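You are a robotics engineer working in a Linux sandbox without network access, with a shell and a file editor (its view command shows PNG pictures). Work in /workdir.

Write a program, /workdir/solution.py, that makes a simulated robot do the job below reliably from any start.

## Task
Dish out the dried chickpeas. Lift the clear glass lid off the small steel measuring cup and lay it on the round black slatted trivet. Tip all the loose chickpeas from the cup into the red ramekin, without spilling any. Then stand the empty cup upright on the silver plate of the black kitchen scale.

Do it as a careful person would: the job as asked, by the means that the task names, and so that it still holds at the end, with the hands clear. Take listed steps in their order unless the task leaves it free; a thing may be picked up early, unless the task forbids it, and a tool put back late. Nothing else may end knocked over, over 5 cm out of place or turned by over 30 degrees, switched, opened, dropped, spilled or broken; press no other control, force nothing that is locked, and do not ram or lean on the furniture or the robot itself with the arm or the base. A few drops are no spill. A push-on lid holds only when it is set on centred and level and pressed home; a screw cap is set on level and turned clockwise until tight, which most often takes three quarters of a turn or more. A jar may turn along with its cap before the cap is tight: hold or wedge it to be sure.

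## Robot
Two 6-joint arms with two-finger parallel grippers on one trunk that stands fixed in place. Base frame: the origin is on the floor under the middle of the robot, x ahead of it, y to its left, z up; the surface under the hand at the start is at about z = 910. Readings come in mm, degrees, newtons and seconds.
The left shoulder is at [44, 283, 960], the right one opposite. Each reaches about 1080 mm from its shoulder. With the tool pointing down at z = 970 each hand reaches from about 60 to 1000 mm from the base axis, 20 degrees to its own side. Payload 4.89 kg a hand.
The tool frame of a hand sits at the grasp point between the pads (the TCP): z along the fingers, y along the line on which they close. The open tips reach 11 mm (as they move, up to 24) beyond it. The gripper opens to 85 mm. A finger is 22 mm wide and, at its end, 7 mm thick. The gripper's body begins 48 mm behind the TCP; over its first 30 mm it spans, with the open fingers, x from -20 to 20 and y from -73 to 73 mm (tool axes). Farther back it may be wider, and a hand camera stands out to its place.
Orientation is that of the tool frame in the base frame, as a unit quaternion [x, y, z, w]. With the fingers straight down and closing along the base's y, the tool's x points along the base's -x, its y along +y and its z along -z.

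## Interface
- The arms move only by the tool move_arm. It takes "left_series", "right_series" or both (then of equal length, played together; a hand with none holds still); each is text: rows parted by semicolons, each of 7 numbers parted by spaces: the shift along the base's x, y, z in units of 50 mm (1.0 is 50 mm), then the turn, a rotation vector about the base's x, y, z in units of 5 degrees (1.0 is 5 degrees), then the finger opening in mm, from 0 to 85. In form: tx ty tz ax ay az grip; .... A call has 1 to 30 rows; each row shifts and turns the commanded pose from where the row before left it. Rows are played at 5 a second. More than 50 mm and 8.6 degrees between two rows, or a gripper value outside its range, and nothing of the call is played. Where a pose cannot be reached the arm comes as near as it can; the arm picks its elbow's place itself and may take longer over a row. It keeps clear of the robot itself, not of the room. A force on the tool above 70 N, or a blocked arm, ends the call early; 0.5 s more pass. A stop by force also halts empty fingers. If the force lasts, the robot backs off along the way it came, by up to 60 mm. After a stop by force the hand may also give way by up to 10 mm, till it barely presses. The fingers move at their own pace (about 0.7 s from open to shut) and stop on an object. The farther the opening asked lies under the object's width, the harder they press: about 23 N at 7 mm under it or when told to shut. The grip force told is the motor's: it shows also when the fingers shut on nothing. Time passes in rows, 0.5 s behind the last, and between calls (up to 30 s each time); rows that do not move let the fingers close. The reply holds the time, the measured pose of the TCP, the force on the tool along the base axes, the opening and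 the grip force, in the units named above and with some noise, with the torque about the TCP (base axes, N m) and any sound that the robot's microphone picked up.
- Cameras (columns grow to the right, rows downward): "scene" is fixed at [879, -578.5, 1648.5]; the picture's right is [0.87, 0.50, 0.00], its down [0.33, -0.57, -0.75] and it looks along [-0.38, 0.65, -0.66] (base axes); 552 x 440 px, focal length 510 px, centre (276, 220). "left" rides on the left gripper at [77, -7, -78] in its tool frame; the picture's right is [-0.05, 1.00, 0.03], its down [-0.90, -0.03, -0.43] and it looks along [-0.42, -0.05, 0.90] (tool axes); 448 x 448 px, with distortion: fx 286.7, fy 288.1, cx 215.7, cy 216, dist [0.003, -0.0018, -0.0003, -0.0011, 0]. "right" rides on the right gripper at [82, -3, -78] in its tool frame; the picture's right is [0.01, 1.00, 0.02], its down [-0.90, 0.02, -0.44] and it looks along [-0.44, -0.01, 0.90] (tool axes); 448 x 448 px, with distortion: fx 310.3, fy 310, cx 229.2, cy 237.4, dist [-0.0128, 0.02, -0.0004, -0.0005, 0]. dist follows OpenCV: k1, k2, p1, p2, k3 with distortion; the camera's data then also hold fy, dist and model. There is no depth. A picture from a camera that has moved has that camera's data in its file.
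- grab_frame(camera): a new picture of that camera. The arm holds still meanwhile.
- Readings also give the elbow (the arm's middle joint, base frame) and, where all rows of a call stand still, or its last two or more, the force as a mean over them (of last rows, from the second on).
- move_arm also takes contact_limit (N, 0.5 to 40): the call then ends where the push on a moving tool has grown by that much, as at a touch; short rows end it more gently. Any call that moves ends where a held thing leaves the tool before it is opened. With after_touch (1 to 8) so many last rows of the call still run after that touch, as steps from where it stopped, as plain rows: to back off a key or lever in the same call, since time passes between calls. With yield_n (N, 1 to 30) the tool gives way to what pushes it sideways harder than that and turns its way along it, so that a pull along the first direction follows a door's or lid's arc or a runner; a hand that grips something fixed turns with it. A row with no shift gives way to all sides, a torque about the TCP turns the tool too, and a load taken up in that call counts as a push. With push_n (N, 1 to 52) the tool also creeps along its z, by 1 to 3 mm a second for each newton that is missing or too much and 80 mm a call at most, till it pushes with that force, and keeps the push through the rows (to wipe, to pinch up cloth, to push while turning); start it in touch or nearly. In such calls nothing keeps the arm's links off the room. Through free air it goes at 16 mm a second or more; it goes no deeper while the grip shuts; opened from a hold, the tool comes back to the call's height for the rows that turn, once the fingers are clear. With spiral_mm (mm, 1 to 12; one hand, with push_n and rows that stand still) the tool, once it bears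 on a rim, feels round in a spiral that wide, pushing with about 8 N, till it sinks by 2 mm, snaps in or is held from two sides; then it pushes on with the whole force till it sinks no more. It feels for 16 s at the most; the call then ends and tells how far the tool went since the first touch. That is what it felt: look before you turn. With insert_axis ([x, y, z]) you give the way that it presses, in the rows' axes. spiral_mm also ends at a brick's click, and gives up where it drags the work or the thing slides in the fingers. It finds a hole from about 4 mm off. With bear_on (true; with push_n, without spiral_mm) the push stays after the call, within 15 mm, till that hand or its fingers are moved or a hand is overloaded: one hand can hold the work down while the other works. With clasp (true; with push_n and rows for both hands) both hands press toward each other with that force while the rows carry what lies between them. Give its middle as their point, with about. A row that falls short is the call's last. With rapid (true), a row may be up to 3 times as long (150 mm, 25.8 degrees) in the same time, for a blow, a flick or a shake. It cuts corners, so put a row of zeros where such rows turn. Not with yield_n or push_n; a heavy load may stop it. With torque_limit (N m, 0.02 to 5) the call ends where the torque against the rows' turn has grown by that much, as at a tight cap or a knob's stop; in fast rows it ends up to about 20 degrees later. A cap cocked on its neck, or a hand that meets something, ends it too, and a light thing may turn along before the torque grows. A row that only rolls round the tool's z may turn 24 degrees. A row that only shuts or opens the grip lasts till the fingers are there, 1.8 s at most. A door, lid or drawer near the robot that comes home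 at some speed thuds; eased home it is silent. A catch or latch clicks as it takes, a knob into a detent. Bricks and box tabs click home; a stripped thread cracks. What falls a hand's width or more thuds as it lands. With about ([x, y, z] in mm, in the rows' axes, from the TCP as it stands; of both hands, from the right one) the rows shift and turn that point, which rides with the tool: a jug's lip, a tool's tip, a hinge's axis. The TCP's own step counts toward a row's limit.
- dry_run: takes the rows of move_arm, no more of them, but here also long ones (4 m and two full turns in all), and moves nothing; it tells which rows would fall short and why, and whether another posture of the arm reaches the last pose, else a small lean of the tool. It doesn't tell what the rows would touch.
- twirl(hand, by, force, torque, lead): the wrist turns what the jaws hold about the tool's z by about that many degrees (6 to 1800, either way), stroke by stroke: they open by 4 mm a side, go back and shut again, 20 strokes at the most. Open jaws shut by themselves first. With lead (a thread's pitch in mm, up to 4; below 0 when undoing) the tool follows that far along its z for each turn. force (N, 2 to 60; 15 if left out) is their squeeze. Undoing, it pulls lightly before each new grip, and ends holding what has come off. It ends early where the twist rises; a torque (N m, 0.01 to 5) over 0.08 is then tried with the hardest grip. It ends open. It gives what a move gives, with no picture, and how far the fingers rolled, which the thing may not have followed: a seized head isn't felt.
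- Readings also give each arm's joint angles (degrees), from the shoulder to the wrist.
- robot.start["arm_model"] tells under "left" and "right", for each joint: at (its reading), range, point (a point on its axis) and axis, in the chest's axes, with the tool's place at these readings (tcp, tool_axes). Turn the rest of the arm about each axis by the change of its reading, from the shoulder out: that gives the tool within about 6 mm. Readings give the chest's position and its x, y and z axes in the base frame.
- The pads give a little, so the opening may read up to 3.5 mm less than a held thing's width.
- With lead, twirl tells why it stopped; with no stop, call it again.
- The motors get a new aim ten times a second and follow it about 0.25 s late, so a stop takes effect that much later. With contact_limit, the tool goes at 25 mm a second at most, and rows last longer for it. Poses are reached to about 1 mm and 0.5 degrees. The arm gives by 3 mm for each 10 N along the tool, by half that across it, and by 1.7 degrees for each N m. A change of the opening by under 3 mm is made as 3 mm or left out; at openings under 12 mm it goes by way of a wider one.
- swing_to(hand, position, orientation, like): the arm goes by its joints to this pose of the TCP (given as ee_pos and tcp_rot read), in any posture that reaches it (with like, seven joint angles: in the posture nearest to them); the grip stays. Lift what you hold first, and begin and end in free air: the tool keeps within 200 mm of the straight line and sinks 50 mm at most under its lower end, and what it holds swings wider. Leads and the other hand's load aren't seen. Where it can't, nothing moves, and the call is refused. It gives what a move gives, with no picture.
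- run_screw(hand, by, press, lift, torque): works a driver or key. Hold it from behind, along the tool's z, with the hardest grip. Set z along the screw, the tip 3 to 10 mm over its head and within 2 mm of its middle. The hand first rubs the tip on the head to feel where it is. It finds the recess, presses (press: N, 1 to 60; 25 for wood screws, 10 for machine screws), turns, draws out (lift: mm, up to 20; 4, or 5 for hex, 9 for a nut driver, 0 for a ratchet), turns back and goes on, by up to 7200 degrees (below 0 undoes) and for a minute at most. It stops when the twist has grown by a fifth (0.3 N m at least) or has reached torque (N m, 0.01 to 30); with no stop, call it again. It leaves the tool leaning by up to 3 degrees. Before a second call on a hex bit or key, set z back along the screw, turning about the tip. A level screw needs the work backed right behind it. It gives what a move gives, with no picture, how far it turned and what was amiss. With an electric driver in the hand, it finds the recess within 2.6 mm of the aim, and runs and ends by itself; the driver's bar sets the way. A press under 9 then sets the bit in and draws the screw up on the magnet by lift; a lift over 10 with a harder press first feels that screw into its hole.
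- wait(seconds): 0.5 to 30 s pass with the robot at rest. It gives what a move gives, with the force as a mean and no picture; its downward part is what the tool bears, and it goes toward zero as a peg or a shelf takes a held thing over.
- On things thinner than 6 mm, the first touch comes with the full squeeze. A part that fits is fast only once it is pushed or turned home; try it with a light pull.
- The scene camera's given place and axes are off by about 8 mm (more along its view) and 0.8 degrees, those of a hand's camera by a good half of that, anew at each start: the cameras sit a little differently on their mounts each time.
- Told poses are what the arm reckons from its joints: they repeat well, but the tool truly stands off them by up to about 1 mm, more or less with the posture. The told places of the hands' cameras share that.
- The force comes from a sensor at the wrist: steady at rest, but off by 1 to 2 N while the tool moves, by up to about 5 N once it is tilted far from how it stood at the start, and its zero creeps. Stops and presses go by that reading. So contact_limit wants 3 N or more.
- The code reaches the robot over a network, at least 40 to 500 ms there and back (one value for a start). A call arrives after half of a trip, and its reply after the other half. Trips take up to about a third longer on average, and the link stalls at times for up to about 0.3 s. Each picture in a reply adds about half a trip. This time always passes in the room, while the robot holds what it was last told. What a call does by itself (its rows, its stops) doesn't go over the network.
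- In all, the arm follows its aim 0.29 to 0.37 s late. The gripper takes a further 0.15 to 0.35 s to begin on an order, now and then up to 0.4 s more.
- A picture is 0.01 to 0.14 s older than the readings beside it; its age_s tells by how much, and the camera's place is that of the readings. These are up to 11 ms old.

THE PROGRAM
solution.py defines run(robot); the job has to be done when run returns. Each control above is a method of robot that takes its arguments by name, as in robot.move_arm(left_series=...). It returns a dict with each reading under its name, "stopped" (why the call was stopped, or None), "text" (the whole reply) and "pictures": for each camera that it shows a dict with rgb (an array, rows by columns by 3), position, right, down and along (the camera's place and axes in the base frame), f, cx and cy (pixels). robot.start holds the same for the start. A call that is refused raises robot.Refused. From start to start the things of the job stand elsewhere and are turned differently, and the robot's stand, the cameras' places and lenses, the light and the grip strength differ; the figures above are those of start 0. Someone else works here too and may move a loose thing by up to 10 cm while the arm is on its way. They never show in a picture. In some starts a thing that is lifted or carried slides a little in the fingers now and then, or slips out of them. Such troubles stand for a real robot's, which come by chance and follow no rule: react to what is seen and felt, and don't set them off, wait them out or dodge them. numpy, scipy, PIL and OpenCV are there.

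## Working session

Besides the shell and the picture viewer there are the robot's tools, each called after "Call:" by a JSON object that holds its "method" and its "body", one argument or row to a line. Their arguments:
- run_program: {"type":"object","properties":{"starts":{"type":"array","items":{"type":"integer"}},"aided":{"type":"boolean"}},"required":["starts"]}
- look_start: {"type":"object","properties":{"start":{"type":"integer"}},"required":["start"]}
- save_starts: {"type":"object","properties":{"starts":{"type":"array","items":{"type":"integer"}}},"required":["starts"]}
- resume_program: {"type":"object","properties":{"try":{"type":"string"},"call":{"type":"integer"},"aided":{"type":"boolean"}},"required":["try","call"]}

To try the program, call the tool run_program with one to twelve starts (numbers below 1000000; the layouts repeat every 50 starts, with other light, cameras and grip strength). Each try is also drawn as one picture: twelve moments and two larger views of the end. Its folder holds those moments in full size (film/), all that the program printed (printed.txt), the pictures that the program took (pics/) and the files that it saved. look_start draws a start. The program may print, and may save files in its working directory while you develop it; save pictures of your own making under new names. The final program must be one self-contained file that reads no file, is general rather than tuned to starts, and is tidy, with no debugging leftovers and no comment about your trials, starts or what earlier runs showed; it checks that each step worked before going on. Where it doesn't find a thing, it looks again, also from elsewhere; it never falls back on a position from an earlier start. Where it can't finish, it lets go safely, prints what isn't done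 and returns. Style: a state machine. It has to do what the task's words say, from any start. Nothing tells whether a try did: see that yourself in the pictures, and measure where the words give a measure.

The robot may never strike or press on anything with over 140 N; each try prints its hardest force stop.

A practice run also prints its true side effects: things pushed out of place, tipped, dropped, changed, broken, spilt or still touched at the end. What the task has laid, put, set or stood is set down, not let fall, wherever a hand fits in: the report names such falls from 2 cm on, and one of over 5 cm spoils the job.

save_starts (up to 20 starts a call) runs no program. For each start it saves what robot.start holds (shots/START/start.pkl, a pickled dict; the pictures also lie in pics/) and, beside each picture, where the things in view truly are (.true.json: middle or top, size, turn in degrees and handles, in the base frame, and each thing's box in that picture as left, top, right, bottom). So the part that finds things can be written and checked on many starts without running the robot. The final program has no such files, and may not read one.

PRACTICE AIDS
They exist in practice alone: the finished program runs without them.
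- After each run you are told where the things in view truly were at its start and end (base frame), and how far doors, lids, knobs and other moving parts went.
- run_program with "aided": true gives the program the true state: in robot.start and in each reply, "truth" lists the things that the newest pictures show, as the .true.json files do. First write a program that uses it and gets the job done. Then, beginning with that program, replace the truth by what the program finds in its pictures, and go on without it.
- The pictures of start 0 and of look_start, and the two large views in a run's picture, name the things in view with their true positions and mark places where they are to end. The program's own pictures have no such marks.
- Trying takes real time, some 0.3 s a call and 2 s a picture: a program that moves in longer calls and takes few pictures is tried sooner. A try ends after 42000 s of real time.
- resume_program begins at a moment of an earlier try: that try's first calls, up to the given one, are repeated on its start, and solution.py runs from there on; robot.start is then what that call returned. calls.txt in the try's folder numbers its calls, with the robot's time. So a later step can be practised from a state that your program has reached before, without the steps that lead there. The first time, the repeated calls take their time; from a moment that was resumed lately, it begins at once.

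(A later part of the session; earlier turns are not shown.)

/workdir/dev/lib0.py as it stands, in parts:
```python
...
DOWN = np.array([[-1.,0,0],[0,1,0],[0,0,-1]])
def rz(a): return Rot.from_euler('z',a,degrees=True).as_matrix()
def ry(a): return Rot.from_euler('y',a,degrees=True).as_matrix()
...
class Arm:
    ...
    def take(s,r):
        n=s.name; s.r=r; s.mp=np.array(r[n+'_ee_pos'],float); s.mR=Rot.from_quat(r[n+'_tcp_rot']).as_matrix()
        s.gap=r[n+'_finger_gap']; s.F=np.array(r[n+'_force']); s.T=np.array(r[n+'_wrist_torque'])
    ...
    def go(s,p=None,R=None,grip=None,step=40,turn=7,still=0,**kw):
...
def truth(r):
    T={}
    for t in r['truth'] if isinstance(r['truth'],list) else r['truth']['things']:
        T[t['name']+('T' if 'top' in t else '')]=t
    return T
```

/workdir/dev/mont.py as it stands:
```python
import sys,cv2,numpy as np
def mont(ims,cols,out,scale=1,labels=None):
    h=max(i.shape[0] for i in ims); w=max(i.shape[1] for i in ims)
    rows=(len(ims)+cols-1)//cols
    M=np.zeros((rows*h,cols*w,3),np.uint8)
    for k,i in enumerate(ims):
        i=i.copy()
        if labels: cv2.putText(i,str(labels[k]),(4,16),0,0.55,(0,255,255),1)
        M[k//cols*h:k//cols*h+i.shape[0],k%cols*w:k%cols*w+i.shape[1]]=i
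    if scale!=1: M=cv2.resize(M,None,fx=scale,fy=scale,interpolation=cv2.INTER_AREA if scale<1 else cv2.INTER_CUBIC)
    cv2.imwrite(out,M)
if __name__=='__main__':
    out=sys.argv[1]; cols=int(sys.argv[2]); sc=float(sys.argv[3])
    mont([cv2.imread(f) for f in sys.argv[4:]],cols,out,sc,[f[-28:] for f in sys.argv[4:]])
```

View /workdir/v/a.png

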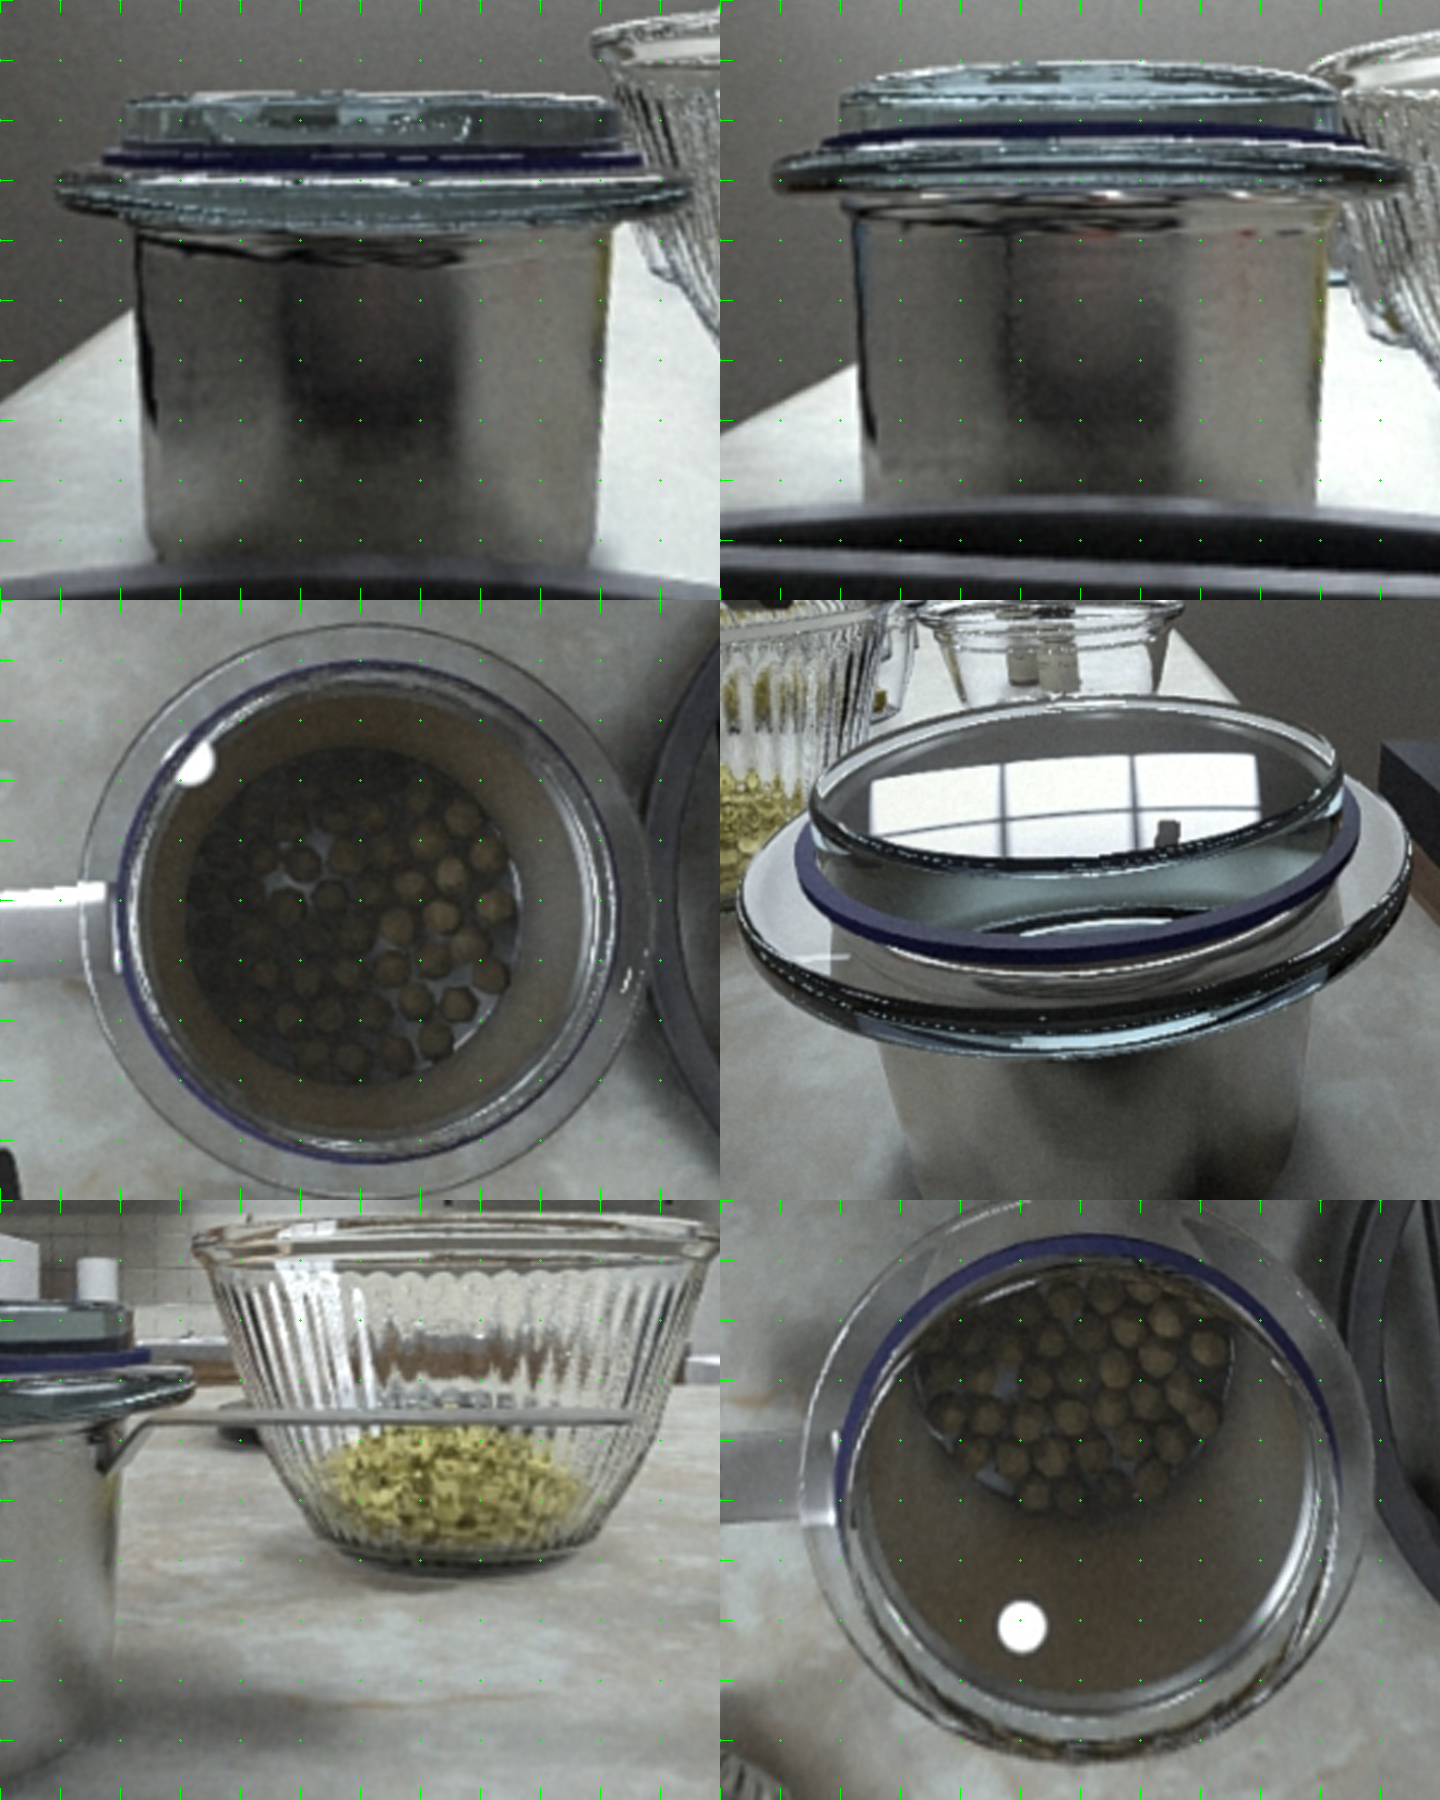

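```bash
cd /workdir; cat >> dev/lib0.py <<'E'
def path(arm,poses,step=40,turn=7,still=0,**kw):
    rows=[]; p0,R0=arm.p,arm.R
    for p,R in poses:
        rows+=arm.rows(p,R,arm.grip,step,turn); arm.p,arm.R=np.array(p,float),R
    rows+=[[0]*6+[arm.grip]]*still
    for i in range(0,len(rows),30):
        r=arm.robot.move_arm(**{arm.name+'_series':';'.join(' '.join('%.5f'%v for v in x) for x in rows[i:i+30])},**kw); arm.take(r)
        if r['stopped']: print(r['text']); break
    print(arm.name,'path t',r['clock'],'err',np.round(arm.mp-arm.p,1),'gap',arm.gap,'F',arm.F,'T',arm.T,r['stopped'],r[arm.name+'_joint angles'],[ (k,r[k]) for k in r if 'sound' in k or 'short' in k])
    if r['stopped']: arm.p,arm.R=arm.mp.copy(),arm.mR.copy()
    return r
def show(r,*names):
    T=truth(r)
    for n in names:
        if n in T: print('   ',n,T[n]['centre'],T[n]['yaw'],T[n]['tilt'],T[n]['foot_top_z'])
E
cat dev/lib0.py > solution.py; cat >> solution.py <<'E'
def run(robot):
    T=truth(robot.start); lid=np.array(T['glass jar lid']['centre']); z0=T['measuring cup']['foot_top_z'][0]
    tri=np.array(T['trivetT']['top']); ram=np.array(T['ramekin']['centre']); sc=np.array(T['scale plateT']['top']); hy=T['measuring cup']['yaw']
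    L=Arm(robot,'left'); A=Arm(robot,'right')
    at=lambda p,h: np.array([p[0],p[1],z0+h])
    A.go([380,-350,1250])
    L.go(at(lid,150),DOWN,grip=0,still=3)
    r=L.go(at(lid,100)); r=L.go(at(lid,70),step=2,contact_limit=4); print('closed touch',L.mp[2]-z0)
    L.go(at(lid,110)); L.go(grip=85)
    L.go(at(lid,88)); r=L.go(at(lid,60),step=2,contact_limit=4); print('open touch',L.mp[2]-z0); show(r,'glass jar lid')
    L.go(L.mp+[0,0,3.5]); r=L.go(grip=60); show(r,'glass jar lid'); robot.grab_frame(camera='left')
    r=L.go(L.p+[0,0,20],step=8,still=3); show(r,'glass jar lid')
    r=L.go([tri[0],tri[1],L.p[2]],step=25,still=2); show(r,'glass jar lid'); robot.grab_frame(camera='left')
    r=L.go(at(tri,48),step=15); r=L.go(at(tri,25),step=2,contact_limit=4); show(r,'glass jar lid')
    L.go(grip=85); r=L.go(at(tri,150)); show(r,'glass jar lid'); robot.grab_frame(camera='left')
    L.go([450,330,1150],rz(-90)@ry(-35)@DOWN)
    a=50; G=ry(-a)@rz(180)@DOWN; u=hy+180-30; d=7
    R=rz(u)@G; p=at(lid,52-d)
    path(A,[([400,-200,1200],rz(-60)@DOWN),(p+[0,0,150],rz(u+180)@DOWN),(p-60*R[:,2]+[0,0,20],R)])
    robot.grab_frame(camera='right')
    A.go(p-40*R[:,2],R); r=A.go(p,R,step=5,contact_limit=5); show(r,'measuring cup')
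    robot.grab_frame(camera='right');robot.grab_frame(camera='left');robot.grab_frame(camera='scene')
    r=A.go(grip=55); show(r,'measuring cup')
    r=A.go(p+[0,0,30],step=8,still=3); show(r,'measuring cup'); robot.grab_frame(camera='right')
    def pour(u,th,back=15,up=0):
        C=rz(u)@ry(th)
        h=46+6+max(0,(45-back)/np.tan(np.radians(max(th,40))))+up
        lip=at(ram,h)-back*rz(u)[:,0]
        return lip+C@np.array([-39,0,-d]),C@G
    U=165
    A.go(p+[0,0,70],step=15)
    r=path(A,[(p+[30,40,70],rz(110)@ry(25)@G),pour(U,45,up=15)],step=20,turn=6); show(r,'measuring cup')
    robot.grab_frame(camera='right');robot.grab_frame(camera='scene')
    L.go([330,520,1300],DOWN)
    th=45
    for e in [65,75,85,90,95,100,105,110]:
        r=path(A,[pour(U,t) for t in np.arange(th+1,e+.1,1)],still=3); th=e; print(th); show(r,'measuring cup','ramekin')
        robot.grab_frame(camera='right')
    robot.grab_frame(camera='scene')
    r=path(A,[pour(U,t,up=5) for t in np.arange(105,44,-5)])
    R=rz(50)@G
    r=path(A,[(A.p+[0,0,30],A.R),(at(sc,150),rz(100)@ry(15)@G),(at(sc,20+52-d+12),R)],step=25); show(r,'measuring cup');robot.grab_frame(camera='right')
    r=A.go(A.p-[0,0,25],step=2,contact_limit=4); show(r,'measuring cup')
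    A.go(grip=85); r=A.go(A.p-70*R[:,2],step=12); show(r,'measuring cup')
    A.go(A.p+[0,0,100]); robot.grab_frame(camera='right')
E
```

```text
(no output)
```

Call:
{"method": "run_program", "body": {
  "starts": [0],
  "aided": true
}}

```text
start 0: the program ran to its end; ended at 105 s after 60 calls; force stops 0; side effects: measuring cup tipped; measuring cup was dropped, not set down; picture: runs/003_start0/film.png
truly, at the start (base frame, mm): glass jar lid middle [420.0, 16.0, 971.0], turned -86.0 degrees; trivet top [414.0, 167.0, 928.0], turned -171.0 degrees; measuring cup middle [423.0, -26.0, 936.0], turned -86.0 degrees; ramekin middle [676.0, 144.0, 933.0], turned 147.0 degrees; scale plate top [848.0, -45.0, 930.0], turned -87.0 degrees; coconut oil bowl middle [451.0, -222.0, 944.0], turned -86.0 degrees; ribbed glass bowl middle [554.0, -79.0, 955.0], turned -42.0 degrees; coconut oil lump middle [440.0, -210.0, 923.0]; coconut oil lump middle [437.0, -243.0, 921.0]; trivet middle [414.0, 167.0, 919.0], turned -171.0 degrees; coconut oil lump middle [475.0, -231.0, 923.0]; coconut oil lump middle [465.0, -247.0, 922.0]; lavender bottle cap middle [466.0, -346.0, 971.0], turned -124.0 degrees; hot plate dial middle [621.0, 361.0, 978.0], turned to 0.0 degrees (shut 0.0, open 165.0); lavender oil bottle middle [466.0, -346.0, 942.0], turned -124.0 degrees; shea butter bowl middle [594.0, -278.0, 944.0], turned -76.0 degrees
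truly, at the end (base frame, mm): glass jar lid middle [415.0, 168.0, 937.0], turned -86.0 degrees; trivet top [414.0, 167.0, 928.0], turned -171.0 degrees; measuring cup middle [803.0, 114.0, 937.0], turned 54.0 degrees; ramekin middle [676.0, 144.0, 933.0], turned 147.0 degrees; scale plate top [848.0, -45.0, 930.0], turned -87.0 degrees; scale power button middle [771.0, -1.0, 930.0], slid to -0.0 (shut 0.0, open 2.0); ribbed glass bowl middle [554.0, -79.0, 955.0], turned -42.0 degrees; scale tare button middle [776.0, -95.0, 930.0], slid to -0.0 (shut 0.0, open 2.0); kitchen scale middle [826.0, -46.0, 920.0], turned -87.0 degrees; hot plate dial middle [621.0, 361.0, 978.0], turned to 0.0 degrees (shut 0.0, open 165.0); trivet middle [414.0, 167.0, 919.0], turned -171.0 degrees; electric hot plate middle [711.0, 417.0, 946.0], turned -86.0 degrees; shallow saucepan middle [701.0, 474.0, 1027.0], turned 134.0 degrees; pot holder middle [409.0, 457.0, 916.0], turned -87.0 degrees; shea butter lump middle [595.0, -251.0, 920.0]; shea butter lump middle [612.0, -267.0, 925.0]
truly, parts that move: hot plate dial turns from 0 (shut) to 165 (open) degrees: 0 at the start, 0 to 0 on the way, 0 at the end; scale power button slides from 0 (shut) to 2 (open) mm: -0 at the start, -0 to -0 on the way, -0 at the end; scale tare button slides from 0 (shut) to 2 (open) mm: -0 at the start, -0 to -0 on the way, -0 at the end
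] T [0.08 0.05 0.06] None [40.9, 42.9, 0.0, 66.3, 134.8, 121.8, 49.7] []
90
    measuring cup [713.0, 148.0, 1035.0] 73.0 89 [944.0, 1126.0]
    ramekin [676.0, 144.0, 933.0] 147.0 0 [910.0, 956.0]
right path t 80.9 err [-8.3 -4.3 -1.9] gap 78.3 F [ 2.3 -1.1 -3.1] T [ 0.07 -0.03  0.06] None [42.1, 43.2, 0.0, 68.8, 140.9, 126.0, 48.7] []
95
    measuring cup [706.0, 150.0, 1037.0] 83.0 94 [945.0, 1130.0]
    ramekin [676.0, 144.0, 933.0] 147.0 0 [910.0, 956.0]
right path t 83.7 err [-8.9 -3.7 -1.8] gap 78.3 F [ 2.5 -1.  -3.2] T [ 0.04 -0.06  0.04] None [43.4, 43.9, 0.0, 70.9, 147.1, 130.3, 47.2] []
100
    measuring cup [699.0, 153.0, 1039.0] 91.0 99 [945.0, 1132.0]
    ramekin [676.0, 144.0, 933.0] 147.0 0 [910.0, 956.0]
right path t 86.6 err [-8.7 -4.2 -1.1] gap 78.3 F [ 2.6 -1.3 -4. ] T [ 0.02 -0.21  0.07] None [44.4, 45.0, 0.0, 72.5, 154.0, 134.4, 45.0] []
105
    measuring cup [692.0, 154.0, 1040.0] 100.0 104 [946.0, 1135.0]
    ramekin [676.0, 144.0, 933.0] 147.0 0 [910.0, 956.0]
right path t 89.4 err [-8.5 -3.7 -1.9] gap 78.3 F [ 2.6 -2.  -4. ] T [ 0.03 -0.28  0.15] None [45.5, 46.9, 0.0, 73.1, 160.8, 138.8, 42.6] []
110
    measuring cup [686.0, 156.0, 1040.0] 106.0 109 [945.0, 1134.0]
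    ramekin [676.0, 144.0, 933.0] 147.0 0 [910.0, 956.0]
right path t 93.7 err [-9.3 -3.2 -1. ] gap 78.3 F [-0.9  1.1 -0.2] T [-0.15 -0.09  0.  ] None [29.8, 62.3, 0.0, 11.8, 70.8, 86.0, 46.2] []
right path t 95.0 err [-137.3  171.7   52. ] gap 78.3 F [-0.6  0.7 -0.4] T [-0.1  -0.06  0.  ] None [29.8, 66.0, 0.0, 1.1, 64.1, 86.1, 46.2] []
    measuring cup [754.0, 136.0, 1051.0] 22.0 44 [968.0, 1133.0]
right t 98.8 aim [848. -45. 962.] err [-137.   171.7   52.8] [-50.7 -16.1 106.4] gap 78.3 23.2 F [-0.2  0.4 -0.6] T [-0.05  0.    0.01] None [] [29.8, 59.4, 0.0, 18.2, 74.8, 86.1, 46.2]
    measuring cup [754.0, 136.0, 1027.0] 21.0 45 [944.0, 1109.0]
right t 100.3 aim [848. -45. 962.] err [-137.   171.7   52.8] [-50.7 -16.1 106.4] gap 85.3 0.1 F [-0.1  0.5  0.1] T [-0.07  0.    0.01] None [] [29.8, 59.4, 0.0, 18.2, 74.8, 86.1, 46.2]
right t 102.3 aim [ 813.5  -86.1 1007. ] err [-136.3  171.9   53. ] [-50.6 -16.2 106.4] gap 85.3 0.1 F [-0.2  0.5  0.1] T [-0.09 -0.02 -0.01] None [] [28.5, 46.2, 0.0, 36.2, 79.6, 86.1, 44.9]
    measuring cup [803.0, 114.0, 937.0] 54.0 85 [876.0, 998.0]
right t 104.1 aim [ 813.5  -86.1 1107. ] err [-138.   170.5   40.7] [-50.8 -16.3 106.3] gap 85.3 0.0 F [-0.2  0.9  0.5] T [-0.12 -0.02  0.  ] None [] [28.4, 57.1, 0.0, 1.8, 56.3, 86.2, 44.8]
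```

```bash
cd /workdir; grep -v -E '^(left_|right_|chest|clock)' runs/003_start0/printed.txt | cut -c1-260 | head -56; ls runs/003_start0/pics/*.png | tr '\n' ' '; python3 dev/mont.py v/a.png 5 0.8 $(ls runs/003_start0/pics/*_{left,right}.png | grep -v 000_ | sort)
```

```text
right t 2.1 aim [ 380. -350. 1250.] err [-0.1  0.3  0.2] [ 0.2 -0.1 -0. ] gap 85.3 0.0 F [-0.1  0.8 -0.3] T [-0.11  0.02 -0.01] None [] [-12.2, -23.2, 0.0, 92.1, 68.8, 89.5, -12.2]
left t 5.2 aim [ 420.   16. 1060.] err [ 0.3  0.3 -0.3] [-0.2  0.   0.1] gap 0.0 18.2 F [-0.3 -0.1  0.1] T [ 0.01 -0.02  0.  ] None [] [33.9, 5.5, 0.0, 96.5, 102.0, 89.9, 33.9]
left t 6.5 aim [ 420.   16. 1010.] err [ 0.5  0.1 -0.9] [-0.1  0.1  0.1] gap 0.0 18.1 F [-0.3 -0.3  0.8] T [ 0.04 -0.03  0.01] None [] [33.9, 7.4, 0.0, 102.0, 109.4, 89.9, 33.9]
left t 8.6 aim [420.  16. 980.] err [ 0.6  0.3 22.9] [-0.1  0.   0.1] gap 0.0 12.9 F [-0.4 -0.1  0.6] T [ 0.01 -0.05  0.01] stopped in row 6 (left hand): the force on the tool changed by as much as was asked; the commanded pose now lies on the row's line, as f
left joints allow a turn about the tool's z of: [210.0, -140.0]
stopped in row 6 (left hand): the force on the tool changed by as much as was asked; the commanded pose now lies on the row's line, as far along as the tool got
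closed touch 92.89999999999998
left t 9.6 aim [ 420.   16. 1020.] err [-0.6 -0.5  0.3] [-0.1 -0.  -0. ] gap 0.0 18.8 F [0.1 0.2 0. ] T [-0.03  0.03 -0.01] None [] [34.0, 6.8, 0.0, 101.0, 107.9, 89.9, 34.1]
left t 11.7 aim [ 420.   16. 1020.] err [-0.6 -0.5  0.4] [0. 0. 0.] gap 85.3 0.1 F [-0.3  0.1  0. ] T [-0.02 -0.04 -0.01] None [] [34.0, 6.8, 0.0, 101.0, 107.8, 89.9, 34.1]
left t 12.7 aim [420.  16. 998.] err [-0.5 -0.5  0.1] [0. 0. 0.] gap 85.3 0.1 F [-0.3 -0.4  0.7] T [ 0.05 -0.02  0.01] None [] [34.0, 7.9, 0.0, 103.2, 111.1, 89.9, 34.1]
left t 15.9 aim [420.  16. 970.] err [-0.4 -0.6  9.2] [0. 0. 0.] gap 85.3 0.1 F [-0.6 -0.3  1.1] T [ 0.04 -0.03  0.01] stopped in row 12 (left hand): the force on the tool changed by as much as was asked; the commanded pose now lies on the row's line, as far a
left joints allow a turn about the tool's z of: [210.0, -140.0]
stopped in row 12 (left hand): the force on the tool changed by as much as was asked; the commanded pose now lies on the row's line, as far along as the tool got
open touch 69.20000000000005
    glass jar lid [420.0, 16.0, 971.0] -86.0 0 [962.0, 979.0]
left t 17.0 aim [419.6  15.4 982.7] err [ 0.  -0.1 -0.3] [-0.1 -0.  -0. ] gap 85.3 0.1 F [ 0.2  0.3 -0.4] T [-0.05  0.04  0.  ] None [] [34.0, 8.7, 0.0, 104.7, 113.5, 89.9, 34.1]
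left t 18.4 aim [419.6  15.4 982.7] err [ 0.  -0.1 -0.2] [-0.1 -0.  -0. ] gap 79.2 22.6 F [-0.2 -0.3 -0.3] T [-0.06  0.   -0.01] None [] [34.0, 8.7, 0.0, 104.7, 113.5, 89.8, 34.0]
    glass jar lid [420.0, 16.0, 971.0] -86.0 0 [962.0, 979.0]
left t 20.9 aim [ 419.6   15.4 1002.7] err [-0.2  0.3  0. ] [0. 0. 0.] gap 79.2 23.0 F [-0.3  0.  -2.3] T [-0.01 -0.03 -0.01] None [] [34.0, 7.6, 0.0, 102.8, 110.4, 89.9, 34.1]
    glass jar lid [420.0, 16.0, 991.0] -86.0 0 [983.0, 1000.0]
left t 23.6 aim [ 414.   167.  1002.7] err [ 0.3  0.6 -0.5] [0. 0. 0.] gap 79.2 22.6 F [-0.3 -0.6 -2. ] T [ 0.08 -0.04 -0.01] None [] [17.4, -7.3, 0.0, 117.8, 110.5, 89.9, 17.5]
    glass jar lid [415.0, 168.0, 990.0] -86.0 0 [982.0, 999.0]
left t 25.5 aim [414. 167. 958.] err [0.3 0.7 0.3] [-0.1 -0.  -0. ] gap 79.2 23.2 F [ 0.1  0.2 -1.2] T [-0.03  0.02  0.02] None [] [17.5, -4.4, 0.0, 122.4, 118.0, 89.9, 17.5]
left t 27.8 aim [414. 167. 935.] err [ 0.5  0.7 13.6] [0. 0. 0.] gap 79.2 22.8 F [-0.2  0.1 -1.4] T [-0.02 -0.03  0.01] stopped in row 7 (left hand): the force on the tool changed by as much as was asked; the commanded pose now lies on the row's line, as far a
left joints allow a turn about the tool's z of: [190.0, -150.0]
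stopped in row 7 (left hand): the force on the tool changed by as much as was asked; the commanded pose now lies on the row's line, as far along as the tool got
    glass jar lid [415.0, 168.0, 937.0] -86.0 0 [928.0, 945.0]
left t 29.2 aim [414.5 167.7 948.6] err [-0.1  0.  -0.2] [0. 0. 0.] gap 85.3 0.1 F [-0.2 -0.2  0.7] T [ 0.03 -0.02  0.01] None [] [17.4, -3.7, 0.0, 123.3, 119.7, 89.9, 17.5]
left t 30.7 aim [ 414.  167. 1060.] err [-1.1  0.3 -0.3] [-0.1 -0.1  0. ] gap 85.3 0.0 F [-0.2  0.4 -0.5] T [-0.07 -0.03 -0.01] None [] [17.5, -9.8, 0.0, 111.1, 101.5, 89.9, 17.6]
    glass jar lid [415.0, 168.0, 937.0] -86.0 0 [928.0, 945.0]
left t 34.8 aim [ 450.  330. 1150.] err [-0.1 -1.  -0.4] [-0.1 -0.3 -0.2] gap 85.3 0.1 F [-2.6 -2.1  0.8] T [ 0.27 -0.35  0.16] None [] [-27.1, -16.2, 0.0, 104.8, 71.0, 59.0, -122.2]
right path t 40.9 err [-0.4 -0.2 -0.5] gap 85.3 F [-0.1 -0.4 -1.5] T [ 0.13 -0.12 -0.02] None [18.6, -4.7, 0.0, 140.0, 175.2, 57.2, 147.0] []
right t 42.3 aim [406.6 -11.5 980.7] err [-0.4  0.3 -0.7] [-0.2  0.2 -0.1] gap 85.3 0.1 F [-0.2 -1.1 -1.9] T [ 0.23 -0.14  0.01] None [] [20.6, 3.0, 0.0, 140.1, 183.7, 58.5, 148.8]
right t 44.8 aim [420.  16. 955.] err [ 0.3 -0.3 -0.3] [-0.2  0.2 -0.1] gap 85.3 0.0 F [ 0.3 -1.5 -1.2] T [ 0.19 -0.06  0.07] None [] [23.8, 11.3, 0.0, 136.8, 190.2, 60.6, 151.5]
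    measuring cup [423.0, -26.0, 936.0] -86.0 0 [910.0, 962.0]
right t 47.6 aim [420.  16. 955.] err [ 0.3 -0.5 -0.2] [-0.2  0.1 -0.1] gap 78.3 23.3 F [ 0.5 -1.6  0.4] T [ 0.19 -0.09  0.08] None [] [23.8, 11.2, 0.0, 136.9, 190.2, 60.5, 151.5]
    measuring cup [423.0, -26.0, 936.0] -87.0 0 [910.0, 962.0]
right t 49.9 aim [420.  16. 985.] err [ 0.2 -0.4 -0.5] [-0.1  0.2 -0.2] gap 78.3 23.0 F [ 0.2 -0.9 -3. ] T [ 0.25 -0.11  0.01] None [] [23.8, 6.5, 0.0, 135.4, 184.0, 60.5, 151.6]
    measuring cup [423.0, -26.0, 966.0] -87.0 0 [940.0, 992.0]
right t 51.8 aim [ 420.   16. 1025.] err [-0.5 -0.8 -0.4] [-0.2  0.1 -0.1] gap 78.3 22.3 F [ 0.3 -0.5 -3. ] T [ 0.21 -0.11 -0.01] None [] [23.8, 0.8, 0.0, 132.9, 175.9, 60.6, 151.6]
right path t 57.5 err [-8.4 -4.1 -1.8] gap 78.3 F [-0.3  0.1 -0.6] T [-0.01 -0.04 -0.01] None [29.7, 65.6, 0.0, 3.6, 65.7, 85.8, 46.0] []
    measuring cup [757.0, 137.0, 1040.0] 22.0 44 [958.0, 1122.0]
left t 61.9 aim [ 330.  520. 1300.] err [-0.5 -0.2 -0.8] [ 0.3 -0.1 -0.3] gap 85.3 0.1 F [ 0.6 -0.3 -0.1] T [0.04 0.08 0.01] None [] [-48.0, -25.8, 0.0, 85.4, 60.0, 90.1, -48.3]
right path t 67.3 err [-8.2 -4.7 -1.6] gap 78.3 F [ 0.7 -0.3 -1.4] T [0.03 0.09 0.01] None [34.5, 47.0, 0.0, 46.8, 103.9, 101.0, 49.9] []
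65
    measuring cup [741.0, 140.0, 1031.0] 36.0 64 [938.0, 1125.0]
    ramekin [676.0, 144.0, 933.0] 147.0 0 [910.0, 956.0]
right path t 71.2 err [-8.6 -4.8 -1.1] gap 78.3 F [ 1.  -0.5 -2.6] T [0.05 0.03 0.02] None [37.1, 44.2, 0.0, 55.6, 115.8, 109.0, 50.7] []
75
    measuring cup [731.0, 143.0, 1034.0] 48.0 74 [940.0, 1129.0]
    ramekin [676.0, 144.0, 933.0] 147.0 0 [910.0, 956.0]
right path t 75.3 err [-7.8 -4.  -1.4] gap 78.3 F [ 1.9 -1.1 -2.7] T [0.1  0.03 0.06] None [39.7, 43.0, 0.0, 63.2, 128.5, 117.5, 50.4] []
85
    measuring cup [719.0, 147.0, 1036.0] 64.0 84 [943.0, 1129.0]
    ramekin [676.0, 144.0, 933.0] 147.0 0 [910.0, 956.0]
right path t 78.1 err [-7.9 -4.4 -1.8] gap 78.3 F [ 2.  -1.  -2.6] T [0.08 0.05 0.06] None [40.9, 42.9, 0.0, 66.3, 134.8, 121.8, 49.7] []
runs/003_start0/pics/000_left.png runs/003_start0/pics/000_right.png runs/003_start0/pics/000_scene.png runs/003_start0/pics/014_left.png runs/003_start0/pics/018_left.png runs/003_start0/pics/024_left.png runs/003_start0/pics/029_right.png runs/003_start0/pics/032_right.png runs/003_start0/pics/033_left.png runs/003_start0/pics/034_scene.png runs/003_start0/pics/037_right.png runs/003_start0/pics/042_right.png runs/003_start0/pics/043_scene.png runs/003_start0/pics/047_right.png runs/003_start0/pics/049_right.png runs/003_start0/pics/052_right.png runs/003_start0/pics/054_right.png runs/003_start0/pics/057_right.png runs/003_start0/pics/059_right.png runs/003_start0/pics/062_right.png runs/003_start0/pics/064_right.png runs/003_start0/pics/065_scene.png runs/003_start0/pics/068_right.png runs/003_start0/pics/075_right.png 
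```

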